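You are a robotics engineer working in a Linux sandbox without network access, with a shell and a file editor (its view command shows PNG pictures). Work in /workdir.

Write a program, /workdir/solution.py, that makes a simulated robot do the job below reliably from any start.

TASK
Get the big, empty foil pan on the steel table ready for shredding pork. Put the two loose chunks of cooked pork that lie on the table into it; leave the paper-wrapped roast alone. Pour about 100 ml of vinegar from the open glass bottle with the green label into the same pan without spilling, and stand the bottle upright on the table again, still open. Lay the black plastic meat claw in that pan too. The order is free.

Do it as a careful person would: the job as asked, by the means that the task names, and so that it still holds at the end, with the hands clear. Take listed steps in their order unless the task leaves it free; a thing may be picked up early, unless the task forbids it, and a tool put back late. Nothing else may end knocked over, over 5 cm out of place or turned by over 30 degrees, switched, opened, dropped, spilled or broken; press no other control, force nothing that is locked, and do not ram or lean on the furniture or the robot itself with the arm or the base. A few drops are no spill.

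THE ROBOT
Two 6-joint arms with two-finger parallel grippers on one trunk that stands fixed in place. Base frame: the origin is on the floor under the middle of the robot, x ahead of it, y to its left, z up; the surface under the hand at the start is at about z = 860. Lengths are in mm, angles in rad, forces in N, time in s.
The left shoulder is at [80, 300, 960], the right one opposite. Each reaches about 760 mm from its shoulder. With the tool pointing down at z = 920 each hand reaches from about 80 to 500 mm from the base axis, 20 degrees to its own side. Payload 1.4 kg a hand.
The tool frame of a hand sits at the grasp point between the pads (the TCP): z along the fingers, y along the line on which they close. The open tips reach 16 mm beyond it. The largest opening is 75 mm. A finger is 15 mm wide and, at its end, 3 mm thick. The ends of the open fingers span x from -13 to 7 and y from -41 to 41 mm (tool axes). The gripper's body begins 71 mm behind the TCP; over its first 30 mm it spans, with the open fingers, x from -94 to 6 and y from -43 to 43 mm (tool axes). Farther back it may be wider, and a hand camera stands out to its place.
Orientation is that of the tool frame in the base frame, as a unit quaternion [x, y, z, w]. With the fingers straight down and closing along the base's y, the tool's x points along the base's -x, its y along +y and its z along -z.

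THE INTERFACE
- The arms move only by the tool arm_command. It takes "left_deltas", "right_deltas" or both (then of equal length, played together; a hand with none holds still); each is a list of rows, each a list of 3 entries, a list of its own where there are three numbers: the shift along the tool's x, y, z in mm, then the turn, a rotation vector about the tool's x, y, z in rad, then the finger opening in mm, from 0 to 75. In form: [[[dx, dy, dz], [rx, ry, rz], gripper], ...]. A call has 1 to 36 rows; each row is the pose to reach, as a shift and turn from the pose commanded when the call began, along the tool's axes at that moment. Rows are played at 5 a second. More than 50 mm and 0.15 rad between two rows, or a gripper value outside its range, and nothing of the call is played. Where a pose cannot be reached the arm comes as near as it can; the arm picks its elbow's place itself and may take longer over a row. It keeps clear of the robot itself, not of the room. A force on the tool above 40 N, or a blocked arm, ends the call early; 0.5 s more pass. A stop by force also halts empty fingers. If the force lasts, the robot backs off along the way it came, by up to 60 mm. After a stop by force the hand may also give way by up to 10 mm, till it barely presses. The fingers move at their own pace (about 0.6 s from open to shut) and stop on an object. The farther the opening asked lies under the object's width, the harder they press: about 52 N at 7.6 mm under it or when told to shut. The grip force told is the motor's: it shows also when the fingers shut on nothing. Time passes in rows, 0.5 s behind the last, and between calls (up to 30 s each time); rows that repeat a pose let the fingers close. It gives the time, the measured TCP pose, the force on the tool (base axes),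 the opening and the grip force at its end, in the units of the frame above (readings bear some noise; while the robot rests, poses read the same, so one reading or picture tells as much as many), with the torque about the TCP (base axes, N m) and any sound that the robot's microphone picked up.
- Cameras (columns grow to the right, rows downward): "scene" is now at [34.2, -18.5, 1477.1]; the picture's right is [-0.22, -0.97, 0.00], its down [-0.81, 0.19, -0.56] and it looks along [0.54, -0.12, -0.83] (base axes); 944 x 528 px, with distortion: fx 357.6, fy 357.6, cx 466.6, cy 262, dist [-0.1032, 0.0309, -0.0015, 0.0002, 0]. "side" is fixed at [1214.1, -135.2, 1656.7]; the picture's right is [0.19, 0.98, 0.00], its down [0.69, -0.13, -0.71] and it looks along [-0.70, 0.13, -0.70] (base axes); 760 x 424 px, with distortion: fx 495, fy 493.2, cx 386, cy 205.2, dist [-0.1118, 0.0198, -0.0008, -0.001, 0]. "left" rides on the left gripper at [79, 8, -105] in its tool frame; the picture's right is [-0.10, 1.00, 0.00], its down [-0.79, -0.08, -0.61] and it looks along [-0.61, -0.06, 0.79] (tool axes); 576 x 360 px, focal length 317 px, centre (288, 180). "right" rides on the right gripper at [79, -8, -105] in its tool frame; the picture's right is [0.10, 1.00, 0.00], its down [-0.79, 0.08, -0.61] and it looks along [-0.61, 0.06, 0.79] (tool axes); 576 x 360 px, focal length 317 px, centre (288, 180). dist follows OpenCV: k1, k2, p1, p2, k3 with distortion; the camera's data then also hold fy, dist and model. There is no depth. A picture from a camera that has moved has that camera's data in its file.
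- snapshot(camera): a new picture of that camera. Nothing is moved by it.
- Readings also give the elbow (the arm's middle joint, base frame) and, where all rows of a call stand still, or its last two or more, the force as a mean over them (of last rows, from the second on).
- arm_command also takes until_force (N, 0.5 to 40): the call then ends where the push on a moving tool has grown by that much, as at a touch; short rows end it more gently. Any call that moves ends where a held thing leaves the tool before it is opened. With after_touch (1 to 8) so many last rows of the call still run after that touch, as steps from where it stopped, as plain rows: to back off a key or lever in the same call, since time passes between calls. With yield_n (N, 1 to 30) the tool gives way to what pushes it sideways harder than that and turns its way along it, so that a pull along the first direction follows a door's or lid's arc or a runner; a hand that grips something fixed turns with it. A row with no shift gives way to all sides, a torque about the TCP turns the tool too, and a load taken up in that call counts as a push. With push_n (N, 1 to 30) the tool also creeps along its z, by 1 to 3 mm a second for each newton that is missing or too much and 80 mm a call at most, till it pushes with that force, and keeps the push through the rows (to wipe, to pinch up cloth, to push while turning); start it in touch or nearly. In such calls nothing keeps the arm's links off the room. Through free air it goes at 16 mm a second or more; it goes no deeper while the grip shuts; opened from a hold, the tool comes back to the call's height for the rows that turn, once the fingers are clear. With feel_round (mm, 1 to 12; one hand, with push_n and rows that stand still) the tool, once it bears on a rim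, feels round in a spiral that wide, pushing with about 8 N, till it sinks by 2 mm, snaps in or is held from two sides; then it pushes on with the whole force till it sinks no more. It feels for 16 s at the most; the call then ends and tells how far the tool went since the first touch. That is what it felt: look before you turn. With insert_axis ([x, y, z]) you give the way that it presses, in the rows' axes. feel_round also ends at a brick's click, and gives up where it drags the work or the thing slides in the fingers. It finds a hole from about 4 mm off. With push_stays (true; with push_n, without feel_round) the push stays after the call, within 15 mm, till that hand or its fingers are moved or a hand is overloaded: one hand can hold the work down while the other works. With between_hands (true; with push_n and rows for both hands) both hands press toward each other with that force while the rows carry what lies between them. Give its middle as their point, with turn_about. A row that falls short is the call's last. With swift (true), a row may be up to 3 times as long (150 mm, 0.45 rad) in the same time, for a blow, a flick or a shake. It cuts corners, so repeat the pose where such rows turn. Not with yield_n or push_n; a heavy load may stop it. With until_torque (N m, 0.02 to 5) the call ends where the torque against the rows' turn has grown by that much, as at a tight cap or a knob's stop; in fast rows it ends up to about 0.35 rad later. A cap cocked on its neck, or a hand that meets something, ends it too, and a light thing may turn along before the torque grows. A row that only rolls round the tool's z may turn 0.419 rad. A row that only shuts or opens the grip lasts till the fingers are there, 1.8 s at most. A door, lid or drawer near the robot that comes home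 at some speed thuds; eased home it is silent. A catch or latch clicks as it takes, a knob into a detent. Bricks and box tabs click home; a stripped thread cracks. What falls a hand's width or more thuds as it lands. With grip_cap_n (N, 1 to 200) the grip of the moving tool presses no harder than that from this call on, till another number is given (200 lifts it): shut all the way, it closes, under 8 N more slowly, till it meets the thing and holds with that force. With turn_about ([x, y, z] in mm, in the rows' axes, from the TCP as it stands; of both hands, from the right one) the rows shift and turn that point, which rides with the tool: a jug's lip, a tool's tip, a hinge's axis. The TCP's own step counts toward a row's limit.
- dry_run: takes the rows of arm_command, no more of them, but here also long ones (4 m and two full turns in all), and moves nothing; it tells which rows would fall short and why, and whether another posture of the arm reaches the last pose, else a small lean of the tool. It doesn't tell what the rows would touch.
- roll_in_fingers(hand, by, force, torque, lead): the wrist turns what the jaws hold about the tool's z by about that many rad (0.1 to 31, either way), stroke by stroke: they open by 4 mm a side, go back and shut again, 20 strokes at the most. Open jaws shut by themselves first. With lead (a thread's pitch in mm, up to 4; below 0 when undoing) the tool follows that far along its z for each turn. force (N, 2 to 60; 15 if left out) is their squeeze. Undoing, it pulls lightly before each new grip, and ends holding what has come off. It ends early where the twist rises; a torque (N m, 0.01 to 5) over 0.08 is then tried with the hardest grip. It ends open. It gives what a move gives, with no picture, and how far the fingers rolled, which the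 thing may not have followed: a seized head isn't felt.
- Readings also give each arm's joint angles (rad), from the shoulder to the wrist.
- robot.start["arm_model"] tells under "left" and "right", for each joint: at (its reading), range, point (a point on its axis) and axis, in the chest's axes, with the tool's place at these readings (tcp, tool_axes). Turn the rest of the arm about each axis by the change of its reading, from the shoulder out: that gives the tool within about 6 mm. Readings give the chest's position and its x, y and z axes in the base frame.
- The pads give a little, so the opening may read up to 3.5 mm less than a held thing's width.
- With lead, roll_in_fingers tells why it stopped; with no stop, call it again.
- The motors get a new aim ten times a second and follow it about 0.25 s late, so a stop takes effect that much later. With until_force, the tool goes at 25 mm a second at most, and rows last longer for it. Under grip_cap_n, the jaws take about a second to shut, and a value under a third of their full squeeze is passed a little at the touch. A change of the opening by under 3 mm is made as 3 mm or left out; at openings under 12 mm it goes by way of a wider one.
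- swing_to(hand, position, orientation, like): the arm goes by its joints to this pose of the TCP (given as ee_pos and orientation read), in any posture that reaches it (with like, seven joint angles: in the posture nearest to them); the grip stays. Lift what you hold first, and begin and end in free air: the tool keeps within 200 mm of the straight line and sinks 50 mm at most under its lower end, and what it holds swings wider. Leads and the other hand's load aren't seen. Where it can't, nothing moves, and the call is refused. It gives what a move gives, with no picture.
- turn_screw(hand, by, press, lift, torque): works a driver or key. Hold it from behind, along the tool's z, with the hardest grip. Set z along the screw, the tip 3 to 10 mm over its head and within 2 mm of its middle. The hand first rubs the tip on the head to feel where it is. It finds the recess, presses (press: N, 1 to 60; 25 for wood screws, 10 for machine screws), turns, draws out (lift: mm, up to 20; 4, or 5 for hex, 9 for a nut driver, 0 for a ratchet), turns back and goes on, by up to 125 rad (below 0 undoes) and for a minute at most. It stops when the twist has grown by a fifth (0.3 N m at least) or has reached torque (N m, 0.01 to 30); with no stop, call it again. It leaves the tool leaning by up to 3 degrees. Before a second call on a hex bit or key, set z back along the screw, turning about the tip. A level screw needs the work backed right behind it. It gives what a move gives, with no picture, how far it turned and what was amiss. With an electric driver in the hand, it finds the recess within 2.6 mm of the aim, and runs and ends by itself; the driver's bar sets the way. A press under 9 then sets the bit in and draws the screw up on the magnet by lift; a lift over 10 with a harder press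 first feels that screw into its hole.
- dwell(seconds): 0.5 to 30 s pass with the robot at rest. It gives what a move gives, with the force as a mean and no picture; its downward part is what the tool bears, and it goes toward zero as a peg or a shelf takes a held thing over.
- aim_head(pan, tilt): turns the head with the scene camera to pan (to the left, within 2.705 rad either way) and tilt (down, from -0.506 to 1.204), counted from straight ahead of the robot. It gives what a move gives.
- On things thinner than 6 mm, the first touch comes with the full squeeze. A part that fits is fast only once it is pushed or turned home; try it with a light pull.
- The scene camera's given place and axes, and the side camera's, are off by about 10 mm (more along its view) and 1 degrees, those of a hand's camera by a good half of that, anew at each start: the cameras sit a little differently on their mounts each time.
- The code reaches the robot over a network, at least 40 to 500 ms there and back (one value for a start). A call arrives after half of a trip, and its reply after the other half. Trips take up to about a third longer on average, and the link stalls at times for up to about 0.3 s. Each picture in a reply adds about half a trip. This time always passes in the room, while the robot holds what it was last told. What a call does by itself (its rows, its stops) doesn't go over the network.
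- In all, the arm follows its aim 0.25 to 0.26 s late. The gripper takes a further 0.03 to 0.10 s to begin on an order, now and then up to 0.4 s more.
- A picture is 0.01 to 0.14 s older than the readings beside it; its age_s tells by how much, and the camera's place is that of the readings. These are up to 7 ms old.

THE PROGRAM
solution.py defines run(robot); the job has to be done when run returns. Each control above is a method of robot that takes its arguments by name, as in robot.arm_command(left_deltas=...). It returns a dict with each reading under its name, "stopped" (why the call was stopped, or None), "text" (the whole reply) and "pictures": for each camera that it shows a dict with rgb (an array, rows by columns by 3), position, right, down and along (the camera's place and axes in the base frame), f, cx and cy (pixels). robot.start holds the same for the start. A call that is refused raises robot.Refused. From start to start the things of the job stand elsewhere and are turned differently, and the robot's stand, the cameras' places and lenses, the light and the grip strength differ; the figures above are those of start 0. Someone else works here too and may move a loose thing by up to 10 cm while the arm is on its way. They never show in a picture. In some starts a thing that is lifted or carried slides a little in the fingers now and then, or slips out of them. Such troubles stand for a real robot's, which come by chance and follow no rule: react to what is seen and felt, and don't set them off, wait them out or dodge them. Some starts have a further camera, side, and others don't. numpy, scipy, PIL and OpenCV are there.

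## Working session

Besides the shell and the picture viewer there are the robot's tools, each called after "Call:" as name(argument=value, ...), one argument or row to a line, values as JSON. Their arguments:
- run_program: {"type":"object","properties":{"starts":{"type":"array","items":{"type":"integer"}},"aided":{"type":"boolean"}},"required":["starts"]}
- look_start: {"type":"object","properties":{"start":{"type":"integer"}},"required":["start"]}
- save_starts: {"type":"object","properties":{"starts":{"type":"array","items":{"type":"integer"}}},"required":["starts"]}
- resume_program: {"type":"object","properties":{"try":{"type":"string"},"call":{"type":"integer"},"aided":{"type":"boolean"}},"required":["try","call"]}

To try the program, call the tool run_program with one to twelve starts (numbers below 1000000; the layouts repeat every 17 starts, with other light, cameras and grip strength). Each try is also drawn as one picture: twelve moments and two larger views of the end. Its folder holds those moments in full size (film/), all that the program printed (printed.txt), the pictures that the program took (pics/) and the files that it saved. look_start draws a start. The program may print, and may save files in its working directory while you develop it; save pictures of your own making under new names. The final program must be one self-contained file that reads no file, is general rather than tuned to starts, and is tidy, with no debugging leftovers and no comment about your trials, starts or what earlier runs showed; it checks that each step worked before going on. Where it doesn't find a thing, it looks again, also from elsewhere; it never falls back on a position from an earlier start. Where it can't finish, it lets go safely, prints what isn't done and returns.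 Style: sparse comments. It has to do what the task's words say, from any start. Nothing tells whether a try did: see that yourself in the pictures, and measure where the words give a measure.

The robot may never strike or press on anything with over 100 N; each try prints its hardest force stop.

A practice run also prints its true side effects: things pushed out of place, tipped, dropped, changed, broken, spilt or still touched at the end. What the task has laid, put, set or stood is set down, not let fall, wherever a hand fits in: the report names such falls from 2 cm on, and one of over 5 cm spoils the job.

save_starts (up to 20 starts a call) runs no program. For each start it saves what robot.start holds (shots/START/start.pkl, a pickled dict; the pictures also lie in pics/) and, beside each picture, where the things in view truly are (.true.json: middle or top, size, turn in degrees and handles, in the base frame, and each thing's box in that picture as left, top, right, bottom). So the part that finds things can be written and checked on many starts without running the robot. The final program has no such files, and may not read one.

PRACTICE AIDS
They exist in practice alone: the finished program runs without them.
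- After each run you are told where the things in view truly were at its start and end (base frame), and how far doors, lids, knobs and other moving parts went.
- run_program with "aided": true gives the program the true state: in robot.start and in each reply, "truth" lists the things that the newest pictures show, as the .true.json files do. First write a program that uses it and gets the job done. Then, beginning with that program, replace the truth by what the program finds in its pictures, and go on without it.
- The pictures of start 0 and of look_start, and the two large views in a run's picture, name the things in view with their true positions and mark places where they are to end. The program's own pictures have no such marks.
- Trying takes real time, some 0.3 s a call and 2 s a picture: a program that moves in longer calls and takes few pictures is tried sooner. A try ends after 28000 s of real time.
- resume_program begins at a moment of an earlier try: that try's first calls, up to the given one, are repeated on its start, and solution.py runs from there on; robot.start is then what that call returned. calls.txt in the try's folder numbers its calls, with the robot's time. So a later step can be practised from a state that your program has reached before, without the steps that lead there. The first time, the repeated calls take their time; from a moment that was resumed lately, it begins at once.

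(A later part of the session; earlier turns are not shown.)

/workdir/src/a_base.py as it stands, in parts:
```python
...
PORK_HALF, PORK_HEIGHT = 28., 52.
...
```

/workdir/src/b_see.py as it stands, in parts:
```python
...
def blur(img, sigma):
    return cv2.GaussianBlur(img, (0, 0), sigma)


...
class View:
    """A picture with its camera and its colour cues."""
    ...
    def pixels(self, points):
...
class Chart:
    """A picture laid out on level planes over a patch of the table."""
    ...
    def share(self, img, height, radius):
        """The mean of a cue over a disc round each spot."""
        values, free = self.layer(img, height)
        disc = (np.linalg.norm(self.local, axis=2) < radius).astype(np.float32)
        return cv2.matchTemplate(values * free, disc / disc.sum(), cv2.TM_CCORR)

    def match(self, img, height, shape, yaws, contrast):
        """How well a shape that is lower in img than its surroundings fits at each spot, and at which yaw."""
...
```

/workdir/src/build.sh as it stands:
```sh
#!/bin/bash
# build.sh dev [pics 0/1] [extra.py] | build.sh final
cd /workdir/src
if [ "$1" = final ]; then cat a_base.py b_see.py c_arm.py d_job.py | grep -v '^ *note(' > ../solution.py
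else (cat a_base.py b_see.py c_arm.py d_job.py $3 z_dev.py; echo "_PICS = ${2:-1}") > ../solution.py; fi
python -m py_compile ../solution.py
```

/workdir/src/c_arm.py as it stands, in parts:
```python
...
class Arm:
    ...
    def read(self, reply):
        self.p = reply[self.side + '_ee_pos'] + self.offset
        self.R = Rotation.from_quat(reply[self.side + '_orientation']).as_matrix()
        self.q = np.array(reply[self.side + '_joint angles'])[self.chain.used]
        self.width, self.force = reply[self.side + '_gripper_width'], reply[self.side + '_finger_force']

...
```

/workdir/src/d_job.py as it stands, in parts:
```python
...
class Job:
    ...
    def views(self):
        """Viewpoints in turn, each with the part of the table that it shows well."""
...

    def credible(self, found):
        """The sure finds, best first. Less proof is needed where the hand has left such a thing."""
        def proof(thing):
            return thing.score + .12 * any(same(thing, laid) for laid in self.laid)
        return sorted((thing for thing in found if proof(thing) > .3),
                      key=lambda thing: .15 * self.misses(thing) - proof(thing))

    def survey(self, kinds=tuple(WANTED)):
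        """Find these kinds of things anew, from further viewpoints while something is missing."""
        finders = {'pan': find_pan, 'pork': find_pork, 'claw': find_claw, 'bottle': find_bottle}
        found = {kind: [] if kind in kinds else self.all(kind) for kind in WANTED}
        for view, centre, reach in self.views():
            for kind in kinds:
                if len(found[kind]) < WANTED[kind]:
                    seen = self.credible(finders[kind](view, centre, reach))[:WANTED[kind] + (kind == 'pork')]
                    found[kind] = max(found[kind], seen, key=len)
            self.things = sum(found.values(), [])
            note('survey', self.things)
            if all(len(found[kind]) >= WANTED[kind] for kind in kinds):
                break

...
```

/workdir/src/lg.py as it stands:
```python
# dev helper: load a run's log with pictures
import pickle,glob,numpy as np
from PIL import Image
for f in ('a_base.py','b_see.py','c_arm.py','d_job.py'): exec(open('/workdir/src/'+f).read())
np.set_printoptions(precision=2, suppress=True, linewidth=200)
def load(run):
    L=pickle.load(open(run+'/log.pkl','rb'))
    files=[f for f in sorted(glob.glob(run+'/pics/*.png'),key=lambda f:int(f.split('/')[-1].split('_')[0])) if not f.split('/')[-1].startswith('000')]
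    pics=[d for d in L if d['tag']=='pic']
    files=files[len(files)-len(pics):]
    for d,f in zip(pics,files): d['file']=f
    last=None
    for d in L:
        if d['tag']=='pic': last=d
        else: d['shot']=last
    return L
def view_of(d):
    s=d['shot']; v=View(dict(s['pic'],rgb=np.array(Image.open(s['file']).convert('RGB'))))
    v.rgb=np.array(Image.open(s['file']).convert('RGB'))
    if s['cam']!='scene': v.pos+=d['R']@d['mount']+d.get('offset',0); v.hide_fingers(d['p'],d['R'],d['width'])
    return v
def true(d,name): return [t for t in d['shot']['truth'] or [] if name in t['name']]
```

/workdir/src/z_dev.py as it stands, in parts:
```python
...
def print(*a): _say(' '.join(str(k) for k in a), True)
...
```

View /tmp/m.png

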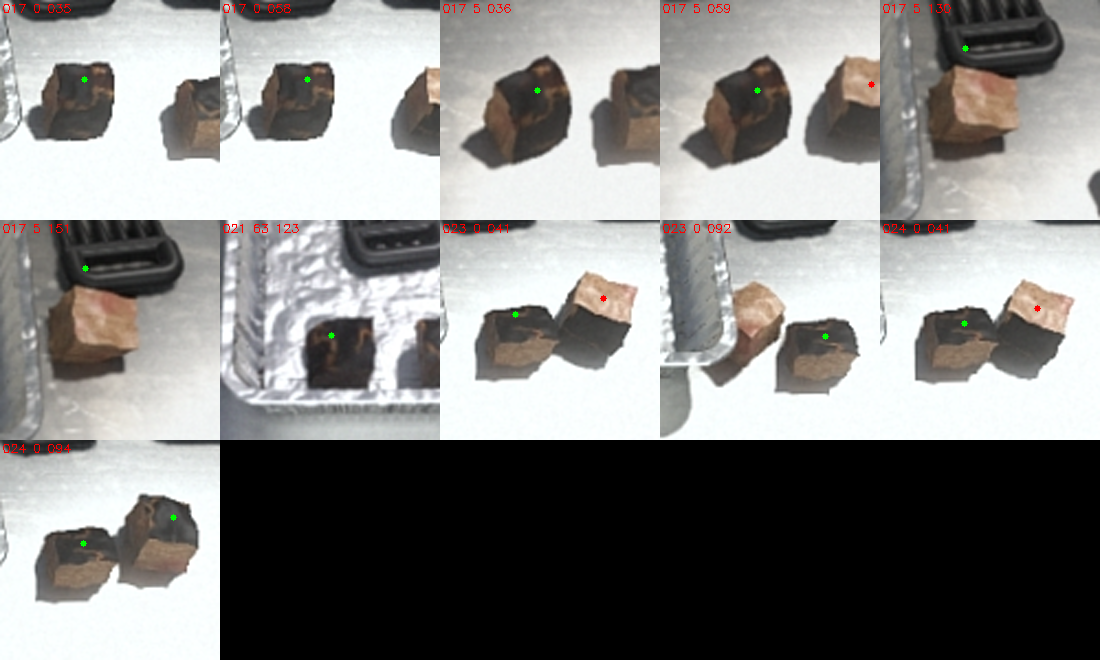

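```bash
cd /workdir/src && python - <<'E'
s=open('d_job.py').read()
s=s.replace('''    def credible(self, found):''','''    def credible(self, found, least):''').replace("if proof(thing) > .3),","if proof(thing) > least),")
s=s.replace('''        for view, centre, reach in self.views():
''','''        for (view, centre, reach), least in zip(self.views(), (.3, .28, .26, .3, .3)):
''').replace("self.credible(finders[kind](view, centre, reach))","self.credible(finders[kind](view, centre, reach), least)")
open('d_job.py','w').write(s)
E
./build.sh dev 1
```

```text
(no output)
```

Call:
run_program(
  starts=[39,63,300,301,302,303,304,305,306,307,308,309],
  aided=true,
)

```text
start 39: the program ran to its end; ended at 341 s after 184 calls; force stops 0; side effects: none; picture: runs/025_start39/film.png
truly, at the start (base frame, mm): piece of pork middle [436.0, -160.0, 885.0], turned 0.0 degrees; big foil pan middle [630.0, 90.0, 900.0], turned 0.0 degrees; piece of pork middle [432.0, -280.0, 887.0], turned 0.0 degrees; condiment bottle middle [550.0, 380.0, 976.0], turned 0.0 degrees; carving table top [800.0, 350.0, 860.0], turned 0.0 degrees; meat claw middle [632.0, -166.0, 871.0], turned 8.0 degrees; lid middle [420.0, 350.0, 869.0], turned 0.0 degrees; middle table drawer middle [511.0, 350.0, 719.0], slid to 0.0 (shut 0.0, open 380.0); right table drawer middle [511.0, -340.0, 719.0], slid to 0.0 (shut 0.0, open 380.0); kitchen scale middle [700.0, -370.0, 869.0], turned -90.0 degrees
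truly, at the end (base frame, mm): piece of pork middle [620.0, 24.0, 898.0], turned -27.0 degrees; big foil pan middle [629.0, 89.0, 900.0], turned 0.0 degrees; piece of pork middle [510.0, 139.0, 891.0], turned 82.0 degrees; condiment bottle middle [553.0, 379.0, 977.0], turned 5.0 degrees; carving table top [800.0, 350.0, 860.0], turned 0.0 degrees; meat claw middle [644.0, 116.0, 875.0], turned 26.0 degrees; lid middle [420.0, 350.0, 869.0], turned 0.0 degrees; kitchen scale tare button middle [614.0, -425.0, 879.0], slid to -0.0 (shut 0.0, open 2.0)
truly, parts that move: middle table drawer slides from 0 (shut) to 380 (open) mm: 0 at the start, 0 to 0 on the way, 0 at the end; right table drawer slides from 0 (shut) to 380 (open) mm: 0 at the start, 0 to 0 on the way, 0 at the end; kitchen scale tare button slides from 0 (shut) to 2 (open) mm: -0 at the start, -0 to -0 on the way, -0 at the end
Setback: the pork is not where it was
Done, with 98 ml of vinegar.

start 63: the program ran to its end; ended at 309 s after 173 calls; force stops 0; side effects: none; picture: runs/025_start63/film.png
truly, at the start (base frame, mm): piece of pork middle [436.0, -360.0, 885.0], turned 0.0 degrees; big foil pan middle [630.0, -110.0, 900.0], turned 0.0 degrees; piece of pork middle [432.0, -480.0, 887.0], turned 0.0 degrees; condiment bottle middle [550.0, 180.0, 976.0], turned 0.0 degrees; carving table top [800.0, 150.0, 860.0], turned 0.0 degrees; meat claw middle [632.0, -366.0, 871.0], turned 8.0 degrees; lid middle [420.0, 150.0, 869.0], turned 0.0 degrees; middle table drawer middle [511.0, 150.0, 719.0], slid to 0.0 (shut 0.0, open 380.0); right table drawer middle [511.0, -540.0, 719.0], slid to 0.0 (shut 0.0, open 380.0); kitchen scale tare button middle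 [614.0, -625.0, 879.0], slid to -0.0 (shut 0.0, open 2.0)
truly, at the end (base frame, mm): piece of pork middle [467.0, -163.0, 889.0], turned -10.0 degrees; big foil pan middle [627.0, -110.0, 900.0], turned 0.0 degrees; piece of pork middle [448.0, -57.0, 891.0], turned 89.0 degrees; condiment bottle middle [552.0, 178.0, 976.0], turned 0.0 degrees; carving table top [800.0, 150.0, 860.0], turned 0.0 degrees; meat claw middle [620.0, -120.0, 875.0], turned 9.0 degrees; lid middle [420.0, 150.0, 869.0], turned 0.0 degrees; right table drawer middle [511.0, -540.0, 719.0], slid to 0.0 (shut 0.0, open 380.0)
truly, parts that move: middle table drawer slides from 0 (shut) to 380 (open) mm: 0 at the start, 0 to 0 on the way, 0 at the end; right table drawer slides from 0 (shut) to 380 (open) mm: 0 at the start, 0 to 0 on the way, 0 at the end; kitchen scale tare button slides from 0 (shut) to 2 (open) mm: -0 at the start, -0 to -0 on the way, -0 at the end
Done, with 98 ml of vinegar.

start 300: the program ran to its end; ended at 330 s after 192 calls; force stops 0; side effects: none; picture: runs/025_start300/film.png
truly, at the start (base frame, mm): piece of pork middle [436.0, -260.0, 885.0], turned 0.0 degrees; big foil pan middle [630.0, -10.0, 900.0], turned 0.0 degrees; piece of pork middle [432.0, -380.0, 887.0], turned 0.0 degrees; condiment bottle middle [550.0, 280.0, 976.0], turned 0.0 degrees; carving table top [800.0, 250.0, 860.0], turned 0.0 degrees; meat claw middle [632.0, -266.0, 871.0], turned 8.0 degrees; lid middle [420.0, 250.0, 869.0], turned 0.0 degrees; middle table drawer middle [511.0, 250.0, 719.0], slid to 0.0 (shut 0.0, open 380.0); right table drawer middle [511.0, -440.0, 719.0], slid to 0.0 (shut 0.0, open 380.0); kitchen scale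 tare button middle [614.0, -525.0, 879.0], slid to -0.0 (shut 0.0, open 2.0); kitchen scale middle [700.0, -470.0, 869.0], turned -90.0 degrees
truly, at the end (base frame, mm): piece of pork middle [498.0, -57.0, 889.0], turned 7.0 degrees; big foil pan middle [628.0, -11.0, 900.0], turned 0.0 degrees; piece of pork middle [471.0, 36.0, 891.0], turned 95.0 degrees; condiment bottle middle [548.0, 277.0, 976.0], turned -4.0 degrees; carving table top [800.0, 250.0, 860.0], turned 0.0 degrees; meat claw middle [606.0, 8.0, 875.0], turned 19.0 degrees; lid middle [420.0, 250.0, 869.0], turned 0.0 degrees; right table drawer middle [511.0, -440.0, 719.0], slid to 0.0 (shut 0.0, open 380.0); kitchen scale tare button middle [614.0, -525.0, 879.0], slid to -0.0 (shut 0.0, open 2.0)
truly, parts that move: middle table drawer slides from 0 (shut) to 380 (open) mm: 0 at the start, 0 to 0 on the way, 0 at the end; right table drawer slides from 0 (shut) to 380 (open) mm: 0 at the start, 0 to 0 on the way, 0 at the end; kitchen scale tare button slides from 0 (shut) to 2 (open) mm: -0 at the start, -0 to -0 on the way, -0 at the end
Setback: stopped in row 11 (right hand): the held thing left the tool; the commanded pose is now the measured one
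Done, with 95 ml of vinegar.

start 301: the program ran to its end; ended at 314 s after 174 calls; force stops 0; side effects: none; picture: runs/025_start301/film.png
truly, at the start (base frame, mm): piece of pork middle [436.0, -360.0, 885.0], turned 0.0 degrees; big foil pan middle [630.0, -110.0, 900.0], turned 0.0 degrees; piece of pork middle [432.0, -480.0, 887.0], turned 0.0 degrees; condiment bottle middle [550.0, 180.0, 976.0], turned 0.0 degrees; carving table top [800.0, 150.0, 860.0], turned 0.0 degrees; meat claw middle [632.0, -366.0, 871.0], turned 8.0 degrees; lid middle [420.0, 150.0, 869.0], turned 0.0 degrees; middle table drawer middle [511.0, 150.0, 719.0], slid to 0.0 (shut 0.0, open 380.0); right table drawer middle [511.0, -540.0, 719.0], slid to 0.0 (shut 0.0, open 380.0); kitchen scale tare button middle [614.0, -625.0, 879.0], slid to -0.0 (shut 0.0, open 2.0)
truly, at the end (base frame, mm): piece of pork middle [477.0, -32.0, 889.0], turned 85.0 degrees; big foil pan middle [626.0, -110.0, 900.0], turned 0.0 degrees; piece of pork middle [480.0, -146.0, 891.0], turned 6.0 degrees; condiment bottle middle [548.0, 180.0, 976.0], turned 0.0 degrees; carving table top [800.0, 150.0, 860.0], turned 0.0 degrees; meat claw middle [614.0, -106.0, 875.0], turned 9.0 degrees; lid middle [420.0, 150.0, 869.0], turned 0.0 degrees; right table drawer middle [511.0, -540.0, 719.0], slid to 0.0 (shut 0.0, open 380.0)
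truly, parts that move: middle table drawer slides from 0 (shut) to 380 (open) mm: 0 at the start, 0 to 0 on the way, 0 at the end; right table drawer slides from 0 (shut) to 380 (open) mm: 0 at the start, 0 to 0 on the way, 0 at the end; kitchen scale tare button slides from 0 (shut) to 2 (open) mm: -0 at the start, -0 to -0 on the way, -0 at the end
Done, with 95 ml of vinegar.

start 302: the program ran to its end; ended at 280 s after 174 calls; force stops 0; side effects: none; picture: runs/025_start302/film.png
truly, at the start (base frame, mm): piece of pork middle [436.0, -160.0, 885.0], turned 0.0 degrees; big foil pan middle [630.0, 90.0, 900.0], turned 0.0 degrees; piece of pork middle [432.0, -280.0, 887.0], turned 0.0 degrees; condiment bottle middle [550.0, 380.0, 976.0], turned 0.0 degrees; carving table top [800.0, 350.0, 860.0], turned 0.0 degrees; meat claw middle [632.0, -166.0, 871.0], turned 8.0 degrees; lid middle [420.0, 350.0, 869.0], turned 0.0 degrees; middle table drawer middle [511.0, 350.0, 719.0], slid to 0.0 (shut 0.0, open 380.0); right table drawer middle [511.0, -340.0, 719.0], slid to 0.0 (shut 0.0, open 380.0); kitchen scale middle [700.0, -370.0, 869.0], turned -90.0 degrees
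truly, at the end (base frame, mm): piece of pork middle [534.0, 41.0, 889.0], turned -68.0 degrees; big foil pan middle [628.0, 89.0, 900.0], turned 0.0 degrees; piece of pork middle [477.0, 132.0, 891.0], turned 101.0 degrees; condiment bottle middle [551.0, 383.0, 976.0], turned 1.0 degrees; carving table top [800.0, 350.0, 860.0], turned 0.0 degrees; meat claw middle [628.0, 121.0, 875.0], turned 25.0 degrees; lid middle [420.0, 350.0, 869.0], turned 0.0 degrees; kitchen scale tare button middle [614.0, -425.0, 879.0], slid to -0.0 (shut 0.0, open 2.0)
truly, parts that move: middle table drawer slides from 0 (shut) to 380 (open) mm: 0 at the start, 0 to 0 on the way, 0 at the end; right table drawer slides from 0 (shut) to 380 (open) mm: 0 at the start, 0 to 0 on the way, 0 at the end; kitchen scale tare button slides from 0 (shut) to 2 (open) mm: -0 at the start, -0 to -0 on the way, -0 at the end
Done, with 104 ml of vinegar.

start 303: the program ran to its end; ended at 295 s after 184 calls; force stops 0; side effects: none; picture: runs/025_start303/film.png
truly, at the start (base frame, mm): piece of pork middle [436.0, -260.0, 885.0], turned 0.0 degrees; big foil pan middle [630.0, -10.0, 900.0], turned 0.0 degrees; piece of pork middle [432.0, -380.0, 887.0], turned 0.0 degrees; condiment bottle middle [550.0, 280.0, 976.0], turned 0.0 degrees; carving table top [800.0, 250.0, 860.0], turned 0.0 degrees; meat claw middle [632.0, -266.0, 871.0], turned 8.0 degrees; lid middle [420.0, 250.0, 869.0], turned 0.0 degrees; middle table drawer middle [511.0, 250.0, 719.0], slid to 0.0 (shut 0.0, open 380.0); right table drawer middle [511.0, -440.0, 719.0], slid to 0.0 (shut 0.0, open 380.0); kitchen scale middle [700.0, -470.0, 869.0], turned -90.0 degrees
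truly, at the end (base frame, mm): piece of pork middle [505.0, -51.0, 889.0], turned 3.0 degrees; big foil pan middle [625.0, -10.0, 900.0], turned 0.0 degrees; piece of pork middle [474.0, 47.0, 891.0], turned 80.0 degrees; condiment bottle middle [553.0, 280.0, 977.0], turned 0.0 degrees; carving table top [800.0, 250.0, 860.0], turned 0.0 degrees; meat claw middle [612.0, -12.0, 875.0], turned 7.0 degrees; lid middle [420.0, 250.0, 869.0], turned 0.0 degrees; right table drawer middle [511.0, -440.0, 719.0], slid to 0.0 (shut 0.0, open 380.0); kitchen scale tare button middle [614.0, -525.0, 879.0], slid to -0.0 (shut 0.0, open 2.0)
truly, parts that move: middle table drawer slides from 0 (shut) to 380 (open) mm: 0 at the start, 0 to 0 on the way, 0 at the end; right table drawer slides from 0 (shut) to 380 (open) mm: 0 at the start, 0 to 0 on the way, 0 at the end; kitchen scale tare button slides from 0 (shut) to 2 (open) mm: -0 at the start, -0 to -0 on the way, -0 at the end
Done, with 100 ml of vinegar.

start 304: the program ran to its end; ended at 307 s after 197 calls; force stops 0; side effects: none; picture: runs/025_start304/film.png
truly, at the start (base frame, mm): piece of pork middle [436.0, -260.0, 885.0], turned 0.0 degrees; big foil pan middle [630.0, -10.0, 900.0], turned 0.0 degrees; piece of pork middle [432.0, -380.0, 887.0], turned 0.0 degrees; condiment bottle middle [550.0, 280.0, 976.0], turned 0.0 degrees; carving table top [800.0, 250.0, 860.0], turned 0.0 degrees; meat claw middle [632.0, -266.0, 871.0], turned 8.0 degrees; lid middle [420.0, 250.0, 869.0], turned 0.0 degrees; middle table drawer middle [511.0, 250.0, 719.0], slid to 0.0 (shut 0.0, open 380.0); right table drawer middle [511.0, -440.0, 719.0], slid to 0.0 (shut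 0.0, open 380.0); kitchen scale middle [700.0, -470.0, 869.0], turned -90.0 degrees
truly, at the end (base frame, mm): piece of pork middle [492.0, 36.0, 889.0], turned 103.0 degrees; big foil pan middle [630.0, -10.0, 900.0], turned 0.0 degrees; piece of pork middle [492.0, -69.0, 891.0], turned -4.0 degrees; condiment bottle middle [551.0, 275.0, 977.0], turned -6.0 degrees; carving table top [800.0, 250.0, 860.0], turned 0.0 degrees; meat claw middle [621.0, -33.0, 875.0], turned 6.0 degrees; lid middle [420.0, 250.0, 869.0], turned 0.0 degrees; right table drawer middle [511.0, -440.0, 719.0], slid to 0.0 (shut 0.0, open 380.0); kitchen scale tare button middle [614.0, -525.0, 879.0], slid to -0.0 (shut 0.0, open 2.0)
truly, parts that move: middle table drawer slides from 0 (shut) to 380 (open) mm: 0 at the start, 0 to 0 on the way, 0 at the end; right table drawer slides from 0 (shut) to 380 (open) mm: 0 at the start, 0 to 0 on the way, 0 at the end; kitchen scale tare button slides from 0 (shut) to 2 (open) mm: -0 at the start, -0 to -0 on the way, -0 at the end
Setback: stopped in row 11 (right hand): the held thing left the tool; the commanded pose is now the measured one
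Done, with 100 ml of vinegar.

start 305: the program ran to its end; ended at 273 s after 174 calls; force stops 0; side effects: none; picture: runs/025_start305/film.png
truly, at the start (base frame, mm): piece of pork middle [436.0, -260.0, 885.0], turned 0.0 degrees; big foil pan middle [630.0, -10.0, 900.0], turned 0.0 degrees; piece of pork middle [432.0, -380.0, 887.0], turned 0.0 degrees; condiment bottle middle [550.0, 280.0, 976.0], turned 0.0 degrees; carving table top [800.0, 250.0, 860.0], turned 0.0 degrees; meat claw middle [632.0, -266.0, 871.0], turned 8.0 degrees; lid middle [420.0, 250.0, 869.0], turned 0.0 degrees; middle table drawer middle [511.0, 250.0, 719.0], slid to 0.0 (shut 0.0, open 380.0); right table drawer middle [511.0, -440.0, 719.0], slid to 0.0 (shut 0.0, open 380.0); kitchen scale middle [700.0, -470.0, 869.0], turned -90.0 degrees
truly, at the end (base frame, mm): piece of pork middle [485.0, -45.0, 889.0], turned 7.0 degrees; big foil pan middle [627.0, -10.0, 900.0], turned 0.0 degrees; piece of pork middle [466.0, 46.0, 891.0], turned 94.0 degrees; condiment bottle middle [550.0, 281.0, 976.0], turned 0.0 degrees; carving table top [800.0, 250.0, 860.0], turned 0.0 degrees; meat claw middle [602.0, -7.0, 875.0], turned 7.0 degrees; lid middle [420.0, 250.0, 869.0], turned 0.0 degrees; right table drawer middle [511.0, -440.0, 719.0], slid to 0.0 (shut 0.0, open 380.0); kitchen scale tare button middle [614.0, -525.0, 879.0], slid to -0.0 (shut 0.0, open 2.0)
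truly, parts that move: middle table drawer slides from 0 (shut) to 380 (open) mm: 0 at the start, 0 to 0 on the way, 0 at the end; right table drawer slides from 0 (shut) to 380 (open) mm: 0 at the start, 0 to 0 on the way, 0 at the end; kitchen scale tare button slides from 0 (shut) to 2 (open) mm: -0 at the start, -0 to -0 on the way, -0 at the end
Done, with 100 ml of vinegar.

start 306: the program ran to its end; ended at 365 s after 198 calls; force stops 0; side effects: pork right piece11 was dropped, not set down; picture: runs/025_start306/film.png
truly, at the start (base frame, mm): piece of pork middle [436.0, -260.0, 885.0], turned 0.0 degrees; big foil pan middle [630.0, -10.0, 900.0], turned 0.0 degrees; piece of pork middle [432.0, -380.0, 887.0], turned 0.0 degrees; condiment bottle middle [550.0, 280.0, 976.0], turned 0.0 degrees; carving table top [800.0, 250.0, 860.0], turned 0.0 degrees; meat claw middle [632.0, -266.0, 871.0], turned 8.0 degrees; lid middle [420.0, 250.0, 869.0], turned 0.0 degrees; middle table drawer middle [511.0, 250.0, 719.0], slid to 0.0 (shut 0.0, open 380.0); right table drawer middle [511.0, -440.0, 719.0], slid to 0.0 (shut 0.0, open 380.0); kitchen scale tare button middle [614.0, -525.0, 879.0], slid to -0.0 (shut 0.0, open 2.0); kitchen scale middle [700.0, -470.0, 869.0], turned -90.0 degrees
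truly, at the end (base frame, mm): piece of pork middle [421.0, -65.0, 889.0], turned -7.0 degrees; big foil pan middle [618.0, -11.0, 900.0], turned 0.0 degrees; piece of pork middle [483.0, -62.0, 899.0], turned -3.0 degrees; condiment bottle middle [551.0, 280.0, 976.0], turned 0.0 degrees; carving table top [800.0, 250.0, 860.0], turned 0.0 degrees; meat claw middle [610.0, -41.0, 875.0], turned 3.0 degrees; lid middle [420.0, 250.0, 869.0], turned 0.0 degrees; right table drawer middle [511.0, -440.0, 719.0], slid to 0.0 (shut 0.0, open 380.0); kitchen scale tare button middle [614.0, -525.0, 879.0], slid to -0.0 (shut 0.0, open 2.0)
truly, parts that move: middle table drawer slides from 0 (shut) to 380 (open) mm: 0 at the start, 0 to 0 on the way, 0 at the end; right table drawer slides from 0 (shut) to 380 (open) mm: 0 at the start, 0 to 0 on the way, 0 at the end; kitchen scale tare button slides from 0 (shut) to 2 (open) mm: -0 at the start, -0 to -0 on the way, -0 at the end
Setback: stopped in row 10 (right hand): the held thing left the tool; the commanded pose is now the measured one
Not done: both chunks of pork in the pan

start 307: the program ran to its end; ended at 409 s after 249 calls; force stops 0; side effects: none; picture: runs/025_start307/film.png
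truly, at the start (base frame, mm): piece of pork middle [436.0, -260.0, 885.0], turned 0.0 degrees; big foil pan middle [630.0, -10.0, 900.0], turned 0.0 degrees; piece of pork middle [432.0, -380.0, 887.0], turned 0.0 degrees; condiment bottle middle [550.0, 280.0, 976.0], turned 0.0 degrees; carving table top [800.0, 250.0, 860.0], turned 0.0 degrees; meat claw middle [632.0, -266.0, 871.0], turned 8.0 degrees; lid middle [420.0, 250.0, 869.0], turned 0.0 degrees; middle table drawer middle [511.0, 250.0, 719.0], slid to 0.0 (shut 0.0, open 380.0); right table drawer middle [511.0, -440.0, 719.0], slid to 0.0 (shut 0.0, open 380.0); kitchen scale middle [700.0, -470.0, 869.0], turned -90.0 degrees
truly, at the end (base frame, mm): piece of pork middle [470.0, 47.0, 889.0], turned 99.0 degrees; big foil pan middle [628.0, -10.0, 900.0], turned 0.0 degrees; piece of pork middle [474.0, -67.0, 891.0], turned 91.0 degrees; condiment bottle middle [546.0, 282.0, 976.0], turned -8.0 degrees; carving table top [800.0, 250.0, 860.0], turned 0.0 degrees; meat claw middle [614.0, -33.0, 875.0], turned 7.0 degrees; lid middle [420.0, 250.0, 869.0], turned 0.0 degrees; right table drawer middle [511.0, -440.0, 719.0], slid to 0.0 (shut 0.0, open 380.0); kitchen scale tare button middle [614.0, -525.0, 879.0], slid to -0.0 (shut 0.0, open 2.0)
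truly, parts that move: middle table drawer slides from 0 (shut) to 380 (open) mm: 0 at the start, 0 to 0 on the way, 0 at the end; right table drawer slides from 0 (shut) to 380 (open) mm: 0 at the start, 0 to 0 on the way, 0 at the end; kitchen scale tare button slides from 0 (shut) to 2 (open) mm: -0 at the start, -0 to -0 on the way, -0 at the end
Setback: the pork is not where it was
Setback: stopped in row 12 (right hand): the held thing left the tool; the commanded pose is now the measured one
Setback: the fingers hold nothing
Done, with 103 ml of vinegar.

start 308: the program ran to its end; ended at 328 s after 170 calls; force stops 0; side effects: none; picture: runs/025_start308/film.png
truly, at the start (base frame, mm): piece of pork middle [436.0, -260.0, 885.0], turned 0.0 degrees; big foil pan middle [630.0, -10.0, 900.0], turned 0.0 degrees; piece of pork middle [432.0, -380.0, 887.0], turned 0.0 degrees; condiment bottle middle [550.0, 280.0, 976.0], turned 0.0 degrees; carving table top [800.0, 250.0, 860.0], turned 0.0 degrees; meat claw middle [632.0, -266.0, 871.0], turned 8.0 degrees; lid middle [420.0, 250.0, 869.0], turned 0.0 degrees; middle table drawer middle [511.0, 250.0, 719.0], slid to 0.0 (shut 0.0, open 380.0); right table drawer middle [511.0, -440.0, 719.0], slid to 0.0 (shut 0.0, open 380.0); kitchen scale middle [700.0, -470.0, 869.0], turned -90.0 degrees
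truly, at the end (base frame, mm): piece of pork middle [494.0, -44.0, 889.0], turned 3.0 degrees; big foil pan middle [630.0, -10.0, 900.0], turned 0.0 degrees; piece of pork middle [458.0, 55.0, 891.0], turned 100.0 degrees; condiment bottle middle [551.0, 282.0, 976.0], turned 0.0 degrees; carving table top [800.0, 250.0, 860.0], turned 0.0 degrees; meat claw middle [607.0, -12.0, 875.0], turned 6.0 degrees; lid middle [420.0, 250.0, 869.0], turned 0.0 degrees; right table drawer middle [511.0, -440.0, 719.0], slid to 0.0 (shut 0.0, open 380.0); kitchen scale tare button middle [614.0, -525.0, 879.0], slid to -0.0 (shut 0.0, open 2.0)
truly, parts that move: middle table drawer slides from 0 (shut) to 380 (open) mm: 0 at the start, 0 to 0 on the way, 0 at the end; right table drawer slides from 0 (shut) to 380 (open) mm: 0 at the start, 0 to 0 on the way, 0 at the end; kitchen scale tare button slides from 0 (shut) to 2 (open) mm: -0 at the start, -0 to -0 on the way, -0 at the end
Done, with 97 ml of vinegar.

start 309: the program ran to its end; ended at 403 s after 269 calls; force stops 0; side effects: none; picture: runs/025_start309/film.png
truly, at the start (base frame, mm): piece of pork middle [436.0, -260.0, 885.0], turned 0.0 degrees; big foil pan middle [630.0, -10.0, 900.0], turned 0.0 degrees; piece of pork middle [432.0, -380.0, 887.0], turned 0.0 degrees; condiment bottle middle [550.0, 280.0, 976.0], turned 0.0 degrees; carving table top [800.0, 250.0, 860.0], turned 0.0 degrees; meat claw middle [632.0, -266.0, 871.0], turned 8.0 degrees; lid middle [420.0, 250.0, 869.0], turned 0.0 degrees; middle table drawer middle [511.0, 250.0, 719.0], slid to 0.0 (shut 0.0, open 380.0); right table drawer middle [511.0, -440.0, 719.0], slid to 0.0 (shut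 0.0, open 380.0); kitchen scale tare button middle [614.0, -525.0, 879.0], slid to -0.0 (shut 0.0, open 2.0); kitchen scale middle [700.0, -470.0, 869.0], turned -90.0 degrees
truly, at the end (base frame, mm): piece of pork middle [496.0, -73.0, 889.0], turned -59.0 degrees; big foil pan middle [629.0, -11.0, 900.0], turned 0.0 degrees; piece of pork middle [467.0, 79.0, 891.0], turned 93.0 degrees; condiment bottle middle [553.0, 281.0, 977.0], turned -1.0 degrees; carving table top [800.0, 250.0, 860.0], turned 0.0 degrees; meat claw middle [642.0, -7.0, 875.0], turned 4.0 degrees; lid middle [420.0, 250.0, 869.0], turned 0.0 degrees; right table drawer middle [511.0, -440.0, 719.0], slid to 0.0 (shut 0.0, open 380.0); kitchen scale tare button middle [614.0, -525.0, 879.0], slid to -0.0 (shut 0.0, open 2.0)
truly, parts that move: middle table drawer slides from 0 (shut) to 380 (open) mm: 0 at the start, 0 to 0 on the way, 0 at the end; right table drawer slides from 0 (shut) to 380 (open) mm: 0 at the start, 0 to 0 on the way, 0 at the end; kitchen scale tare button slides from 0 (shut) to 2 (open) mm: -0 at the start, -0 to -0 on the way, -0 at the end
Setback: the claw is not where it was
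Setback: the claw is not where it was
Setback: the hand does not get where it should
Setback: the hand does not get where it should
#131 TEXT stopped in row 14 (right hand): the held thing left the tool; the commanded pose is now the measured one ['heard: thud']
Setback: stopped in row 14 (right hand): the held thing left the tool; the commanded pose is now the measured one
Done, with 97 ml of vinegar.
```

```bash
cd /workdir/runs && grep -v -E "gauge|sink|crust|height" 025_start306/notes.txt | cut -c1-230 | head -70
```

```text
#8 t12 survey [pan(623,-19 y0 s0.63) pork(428,-400 y6 s0.41) pork(410,-270 y6 s0.37) claw(567,-279 y6 s0.42) bottle(543,276 y0 s0.67)]
#8 t12 plans [[13.900 claw] [15.000 pork] [15.300 pork]]
#8 t12 place 10.186 [claw(479,-31 y12 s0.42)]
#8 t12 pick claw(567,-279 y6 s0.42)
#10 t19 spot claw(567,-279 y6 s0.42) [claw(590,-266 y4 s0.45)] | p[ 555.4 -259.7  983.6] e[-0.1 -2.4  0.6] r[-0.3 -0.4 -0.1] w44.0 f0 load0.000
#15 t25 spot claw(590,-266 y4 s0.42) [claw(593,-266 y4 s0.39)] | p[ 580.8 -266.4  928.3] e[ 0.9  0.2 -0.5] r[ 0.  -0.  -0.2] w44.0 f0 load0.000
#18 t28 spot claw(593,-266 y4 s0.42) [claw(591,-266 y4 s0.40)] | p[ 583.9 -267.2  921.9] e[ 0.2 -0.6 -1.4] r[ 0.   0.1 -0.2] w44.0 f0 load0.000
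#21 t32 down  | p[ 597.1 -265.4  886.7] e[6.4 1.1 7.7] r[ 0.5 -1.9  0.1] w44.0 f0 load0.000
#23 t36 shut  | p[ 593.1 -266.5  878.3] e[ 2.4  0.  -0.7] r[ 0.2 -0.7  0.1] w21.4 f18 load0.000
#25 t40 lifted  | p[ 592.1 -266.2  999.2] e[ -1.    0.3 -14.1] r[0.  1.1 0.1] w21.4 f18 load0.150
#27 t42 pan [pan(623,-19 y-0 s0.63)]
#27 t42 place 47.275 [claw(575,-31 y4 s0.42) pork(491,-67 y5 s0.37) pork(479,17 y78 s0.41)]
#27 t42 release 0 0 0 [574.56 -31.4  882.51]
#29 t49 over pan(623,-19 y0 s0.63) | p[ 575.7  -31.5 1015.6] e[ 1.1 -0.1 -1.9] r[ 0.9 -0.4  0.4] w21.4 f18 load0.150
#32 t53 placed  | p[576.  -30.1 887.9] e[1.4 1.3 4.4] r[ 0.9 -0.4  0. ] w21.4 f19 load0.050
#34 t56 open  | p[581.9 -28.5 891. ] e[7.3 2.9 7.5] r[ 1.6 -1.8 -0.1] w39.2 f0 load0.050
#39 t66 survey [pan(620,-19 y-0 s0.64) pork(428,-400 y6 s0.41) pork(410,-270 y6 s0.37) claw(555,-48 y0 s0.41) bottle(543,276 y0 s0.67)]
#39 t66 plans [[15.200 pork] [15.500 pork]]
#39 t66 place 10.906 [pork(476,-55 y8 s0.37)]
#39 t66 pick pork(410,-270 y6 s0.37)
#41 t72 spot pork(410,-270 y6 s0.37) [pork(423,-263 y10 s0.41) pork(395,-348 y84 s0.29)] | p[ 375.6 -275.3 1002.7] e[-2.3 -2.1 -0.3] r[-0.  -0.1 -0.4] w75.0 f0 load0.000
#46 t77 spot pork(423,-263 y10 s0.37) [pork(420,-262 y10 s0.48)] | p[ 412.9 -265.4  941.3] e[ 0.2 -0.3 -1.7] r[-0.   0.4  0.3] w75.0 f0 load0.000
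#49 t80 spot pork(420,-262 y10 s0.37) [pork(420,-262 y9 s0.48)] | p[ 409.3 -263.4  943.1] e[0.1 0.1 0.1] r[ 0.3 -0.1  0.1] w75.0 f0 load0.000
#53 t85 down  | p[ 419.  -260.8  890.3] e[-0.9  0.9 -2.7] r[-0.   0.3 -0.1] w75.0 f0 load0.000
#55 t88 shut  | p[ 419.  -261.2  890.3] e[-0.9  0.5 -2.7] r[ 0.1  0.3 -0.2] w56.8 f9 load0.000
#57 t92 lifted  | p[ 415.4 -261.4 1020.1] e[-3.6 -0.2 -5.2] r[-0.   0.4 -0.1] w56.5 f8 load0.150
#59 t94 pan [pan(620,-20 y0 s0.66)]
#59 t94 place 29.127 [pork(476,-67 y8 s0.37) pork(476,17 y101 s0.41)]
#59 t94 release 0 0 0 [475.73 -66.6  890.28]
#60 TEXT stopped in row 10 (right hand): the held thing left the tool; the commanded pose is now the measured one []
Setback: stopped in row 10 (right hand): the held thing left the tool; the commanded pose is now the measured one
#73 t122 survey [pan(621,-19 y-0 s0.63) pork(428,-400 y6 s0.40) claw(555,-48 y0 s0.40) bottle(543,276 y0 s0.67)]
#75 t126 survey [pan(621,-19 y-0 s0.63) pork(428,-400 y6 s0.40) claw(555,-48 y0 s0.40) bottle(543,276 y0 s0.67)]
#77 t128 survey [pan(621,-19 y-0 s0.63) pork(428,-400 y6 s0.40) claw(555,-48 y0 s0.40) bottle(543,276 y0 s0.67)]
#80 t138 survey [pan(621,-19 y-0 s0.63) pork(428,-400 y6 s0.40) claw(555,-48 y0 s0.40) bottle(543,276 y0 s0.67)]
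#83 t146 survey [pan(621,-19 y-0 s0.63) pork(428,-400 y6 s0.40) claw(555,-48 y0 s0.40) bottle(543,276 y0 s0.67)]
#83 t146 plans [[15.100 pork]]
#83 t146 place 11.048 [pork(477,-66 y5 s0.40)]
#83 t146 pick pork(428,-400 y6 s0.40)
#85 t151 spot pork(428,-400 y6 s0.40) [pork(435,-390 y0 s0.44)] | p[ 394.7 -400.2 1004.9] e[-1.  -0.   1.9] r[ 0.2 -0.7 -0.9] w74.6 f0 load0.000
#90 t156 spot pork(435,-390 y0 s0.40) [pork(430,-389 y12 s0.52)] | p[ 424.2 -386.8  942.2] e[-0.6 -0.6 -0.8] r[-0.1  0.4  0.1] w74.6 f0 load0.000
#93 t159 spot pork(430,-389 y12 s0.40) [pork(432,-387 y0 s0.48)] | p[ 419.  -387.6  944.8] e[-0.4 -0.2  1.8] r[-0.1 -0.2  0.1] w74.6 f0 load0.000
#97 t165 down  | p[ 433.5 -386.5  894.7] e[1.3 0.1 1.7] r[-0.1 -0.3 -0.4] w74.6 f0 load0.000
#99 t168 shut  | p[ 433.3 -385.7  892.8] e[ 1.1  0.9 -0.2] r[ 0.  -0.3 -0.3] w53.5 f9 load0.000
#101 t172 lifted  | p[ 430.3 -385.5 1025.6] e[-3.   0.2 -2.2] r[ 0.   0.  -0.2] w53.5 f10 load0.150
#103 t174 pan [pan(621,-18 y-0 s0.64)]
#103 t174 place 12.924 [pork(477,-54 y-3 s0.40)]
#103 t174 release 0 0 0 [476.76 -54.04 897.59]
#105 t180 over pan(621,-19 y-0 s0.63) | p[ 473.6  -56.5 1033.8] e[-3.2 -2.5  1.2] r[ 0.3 -0.   0.3] w53.5 f9 load0.150
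#110 t187 placed  | p[480. -52. 905.] e[3.2 2.  6.4] r[-0.1 -0.6  0.1] w53.4 f9 load0.050
#112 t190 open  | p[480.7 -52.4 905.5] e[3.9 1.6 6.9] r[-0.1 -0.8  0. ] w71.4 f0 load0.050
#117 t199 survey [pan(610,-19 y-1 s0.65) pork(505,-68 y6 s0.40) claw(546,-48 y0 s0.39) bottle(540,273 y0 s0.70)]
#119 t202 survey [pan(610,-19 y-1 s0.65) pork(505,-68 y6 s0.40) claw(546,-48 y0 s0.39) bottle(540,273 y0 s0.70)]
#121 t205 survey [pan(610,-19 y-1 s0.65) pork(505,-68 y6 s0.40) claw(546,-48 y0 s0.39) bottle(540,273 y0 s0.70)]
#124 t214 survey [pan(610,-19 y-1 s0.65) pork(505,-68 y6 s0.40) claw(546,-48 y0 s0.39) bottle(540,273 y0 s0.70)]
#127 t223 survey [pan(610,-19 y-1 s0.65) pork(505,-68 y6 s0.40) claw(546,-48 y0 s0.39) bottle(540,273 y0 s0.70)]
#127 t223 plans []
#131 t231 bottle [560.59 278.76 874.4 ] [-0.01 -0.02  1.  ] 1.625 | p[ 443.9  401.  1012.6] e[-0.3 -0.1 -0.4] r[0. 0. 0.] w75.0 f0 load0.000
#134 t235 bottle [555.95 275.97 875.72] [-0.   -0.02  1.  ] 1.322 | p[493.2 364.9 994.4] e[ 0.4 -0.5  2. ] r[ 0.1 -0.6  0.1] w75.0 f0 load0.000
#138 t239 bottle [556.93 274.46 871.36] [-0.08  0.05  1.  ] 1.355 | p[513.9 330.3 978.9] e[ 1.1 -0.8  0.2] r[-0.2 -0.1 -0.1] w75.0 f0 load0.000
#142 t243 bottle [555.04 275.62 866.48] [-0.04  0.02  1.  ] 1.411 | p[524.8 310.4 973.4] e[-0.4 -0.3 -0.9] r[0.2 0.3 0.3] w75.0 f0 load0.000
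#147 t248 bottle [555.05 276.87 865.64] [-0.04  0.01  1.  ] 1.278 | p[538.5 295.8 970.4] e[0.9 0.8 0.9] r[ 0.3  0.1 -0. ] w75.0 f0 load0.000
#151 t253 bottle shut  | p[551.6 279.5 970.8] e[1.5 0.1 2.2] r[ 0.  -0.4  0.1] w64.2 f53 load0.000
#154 t258 bottle lifted 0.000 | p[550.8 278.2 994.7] e[ -0.8  -1.3 -11.1] r[-0.4  1.4 -0.3] w64.2 f52 load0.630
#156 t262 bottle lifted -0.750 | p[ 554.   279.1 1096.1] e[ 2.4 -0.4 -9.7] r[-0.2  1.3 -0.2] w64.2 f52 load0.630
#158 t264 pan [pan(610,-19 y-1 s0.62)]
#158 t264 pour at 84.446 [690.17  20.06 860.  ] [563.32 -26.12 860.  ] -70
#160 t271 full 319.500 | p[ 563.8  -25.1 1081.7] e[0.5 1.  1.7] r[-0.2  0.2 -0. ] w64.1 f52 load0.630
#161 t271 over pan(610,-19 y-1 s0.65) | p[ 563.8  -25.1 1081.7] e[0.5 1.  1.7] r[-0.2  0.2 -0. ] w64.1 f52 load0.630
#164 t281 tilted 88.304 | p[ 563.8  -27.4 1039.9] e[ 0.5 -1.3  4.9] r[ 0.7 -1.5 -0. ] w64.1 f52 load0.630
```

View /workdir/runs/025_start306/film.png

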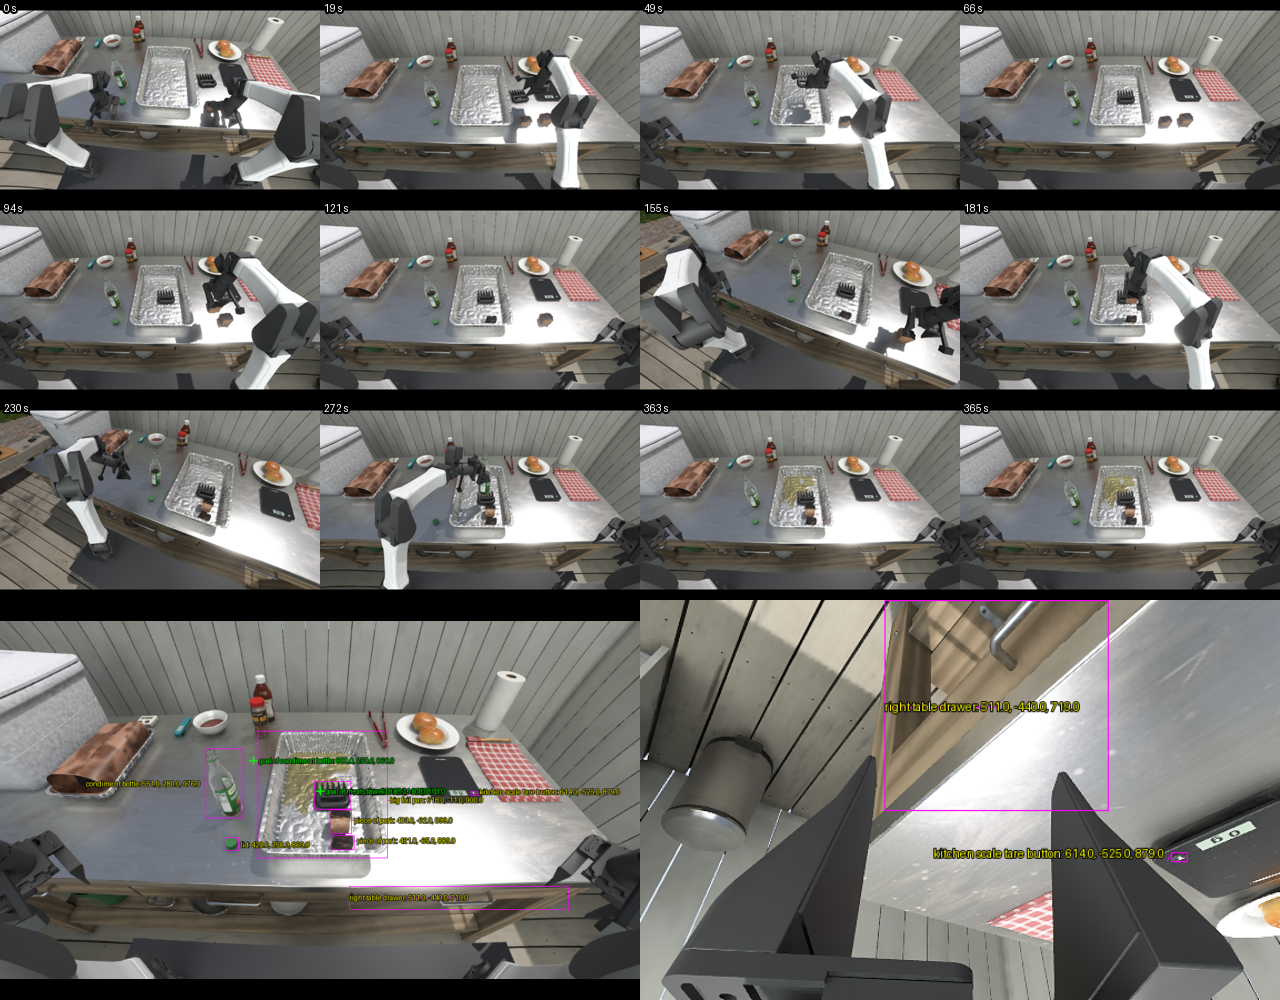

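```bash
cd /workdir/src && cat > t48.py <<'E'
exec(open('lg.py').read())
def note(*a,**k): pass
L=load('../runs/025_start306'); ims=[]
for d in L:
    if d['tag']=='survey' and 70<d['n']<128:
        s=d['shot']; rgb=np.array(Image.open(s['file']).convert('RGB')); v=View(dict(s['pic'],rgb=rgb))
        T=[t for t in s['truth'] if 'piece' in t['name']]
        print(d['n'],s['cam'],[(np.round(t['centre']).tolist(),round(t['tilt'])) for t in T])
        at=np.array([425,-65,889.])
        ch=Chart(v,at[:2],45,100,2.5)
        dark = v.log[..., 0] + .4 * blur(v.brown, 2)
        fit = ch.match(dark, PORK_HEIGHT - 3, crust_shape, range(-90, 90, 6), .25); i=np.unravel_index(fit[0].argmax(),fit[0].shape)
        print('   raw',fit[0][i].round(2),ch.spots[i],'brown',ch.share(v.brown,20,32)[i].round(3))
        u=np.clip(v.pixels(at).astype(int),70,np.array(rgb.shape[1::-1])-70); ims.append(cv2.resize(rgb[u[1]-70:u[1]+70,u[0]-70:u[0]+70],None,fx=1.7,fy=1.7,interpolation=cv2.INTER_CUBIC))
while len(ims)%5: ims.append(ims[0]*0)
Image.fromarray(np.vstack([np.hstack(ims[i:i+5]) for i in range(0,len(ims),5)])).save('/tmp/m.png')
E
python t48.py; cd ../runs; grep -E "^#(5[89]|6[0-9]|7[0-3])[^0-9]" 025_start306/calls.txt | cut -c1-200 | head -20; sed -n 58,74p 025_start306/calls.txt | cut -c1-160
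```

```text
73 scene [([436.0, -66.0, 889.0], 0), ([432.0, -380.0, 887.0], 0)]
   raw 0.53 [410.  -72.5] brown 0.077
75 scene [([436.0, -66.0, 889.0], 0), ([432.0, -380.0, 887.0], 0)]
   raw 0.54 [412.5 -67.5] brown 0.094
77 scene [([436.0, -66.0, 889.0], 0), ([432.0, -380.0, 887.0], 0)]
   raw 0.54 [415. -80.] brown 0.077
80 right [([436.0, -66.0, 889.0], 0), ([432.0, -380.0, 887.0], 0)]
   raw 0.34 [440.  -72.5] brown 0.22
83 left [([436.0, -66.0, 889.0], 0), ([432.0, -380.0, 887.0], 0)]
   raw 0.27 [410. -65.] brown 0.061
117 scene [([421.0, -65.0, 889.0], 0), ([482.0, -62.0, 899.0], 23)]
   raw 0.39 [397.5 -72.5] brown 0.101
119 scene [([421.0, -65.0, 889.0], 0), ([482.0, -62.0, 899.0], 23)]
   raw 0.42 [402.5 -67.5] brown 0.144
121 scene [([421.0, -65.0, 889.0], 0), ([482.0, -62.0, 899.0], 23)]
   raw 0.42 [405. -80.] brown 0.125
124 right [([421.0, -65.0, 889.0], 0), ([482.0, -62.0, 899.0], 23)]
   raw 0.39 [427.5 -72.5] brown 0.255
127 left [([421.0, -65.0, 889.0], 0), ([482.0, -62.0, 899.0], 23)]
   raw 0.28 [402.5 -20. ] brown 0.085
58 93.7 s aim_head
59 94.0 s snapshot
60 99.1 s arm_command
61 100.9 s dwell
62 102.8 s dwell
63 104.5 s dwell
64 106.4 s dwell
65 108.2 s dwell
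66 110.0 s dwell
67 111.8 s dwell
68 113.5 s dwell
69 115.8 s arm_command
70 116.8 s arm_command
71 121.0 s arm_command
72 122.3 s aim_head
73 122.6 s snapshot
74 125.8 s aim_head
```

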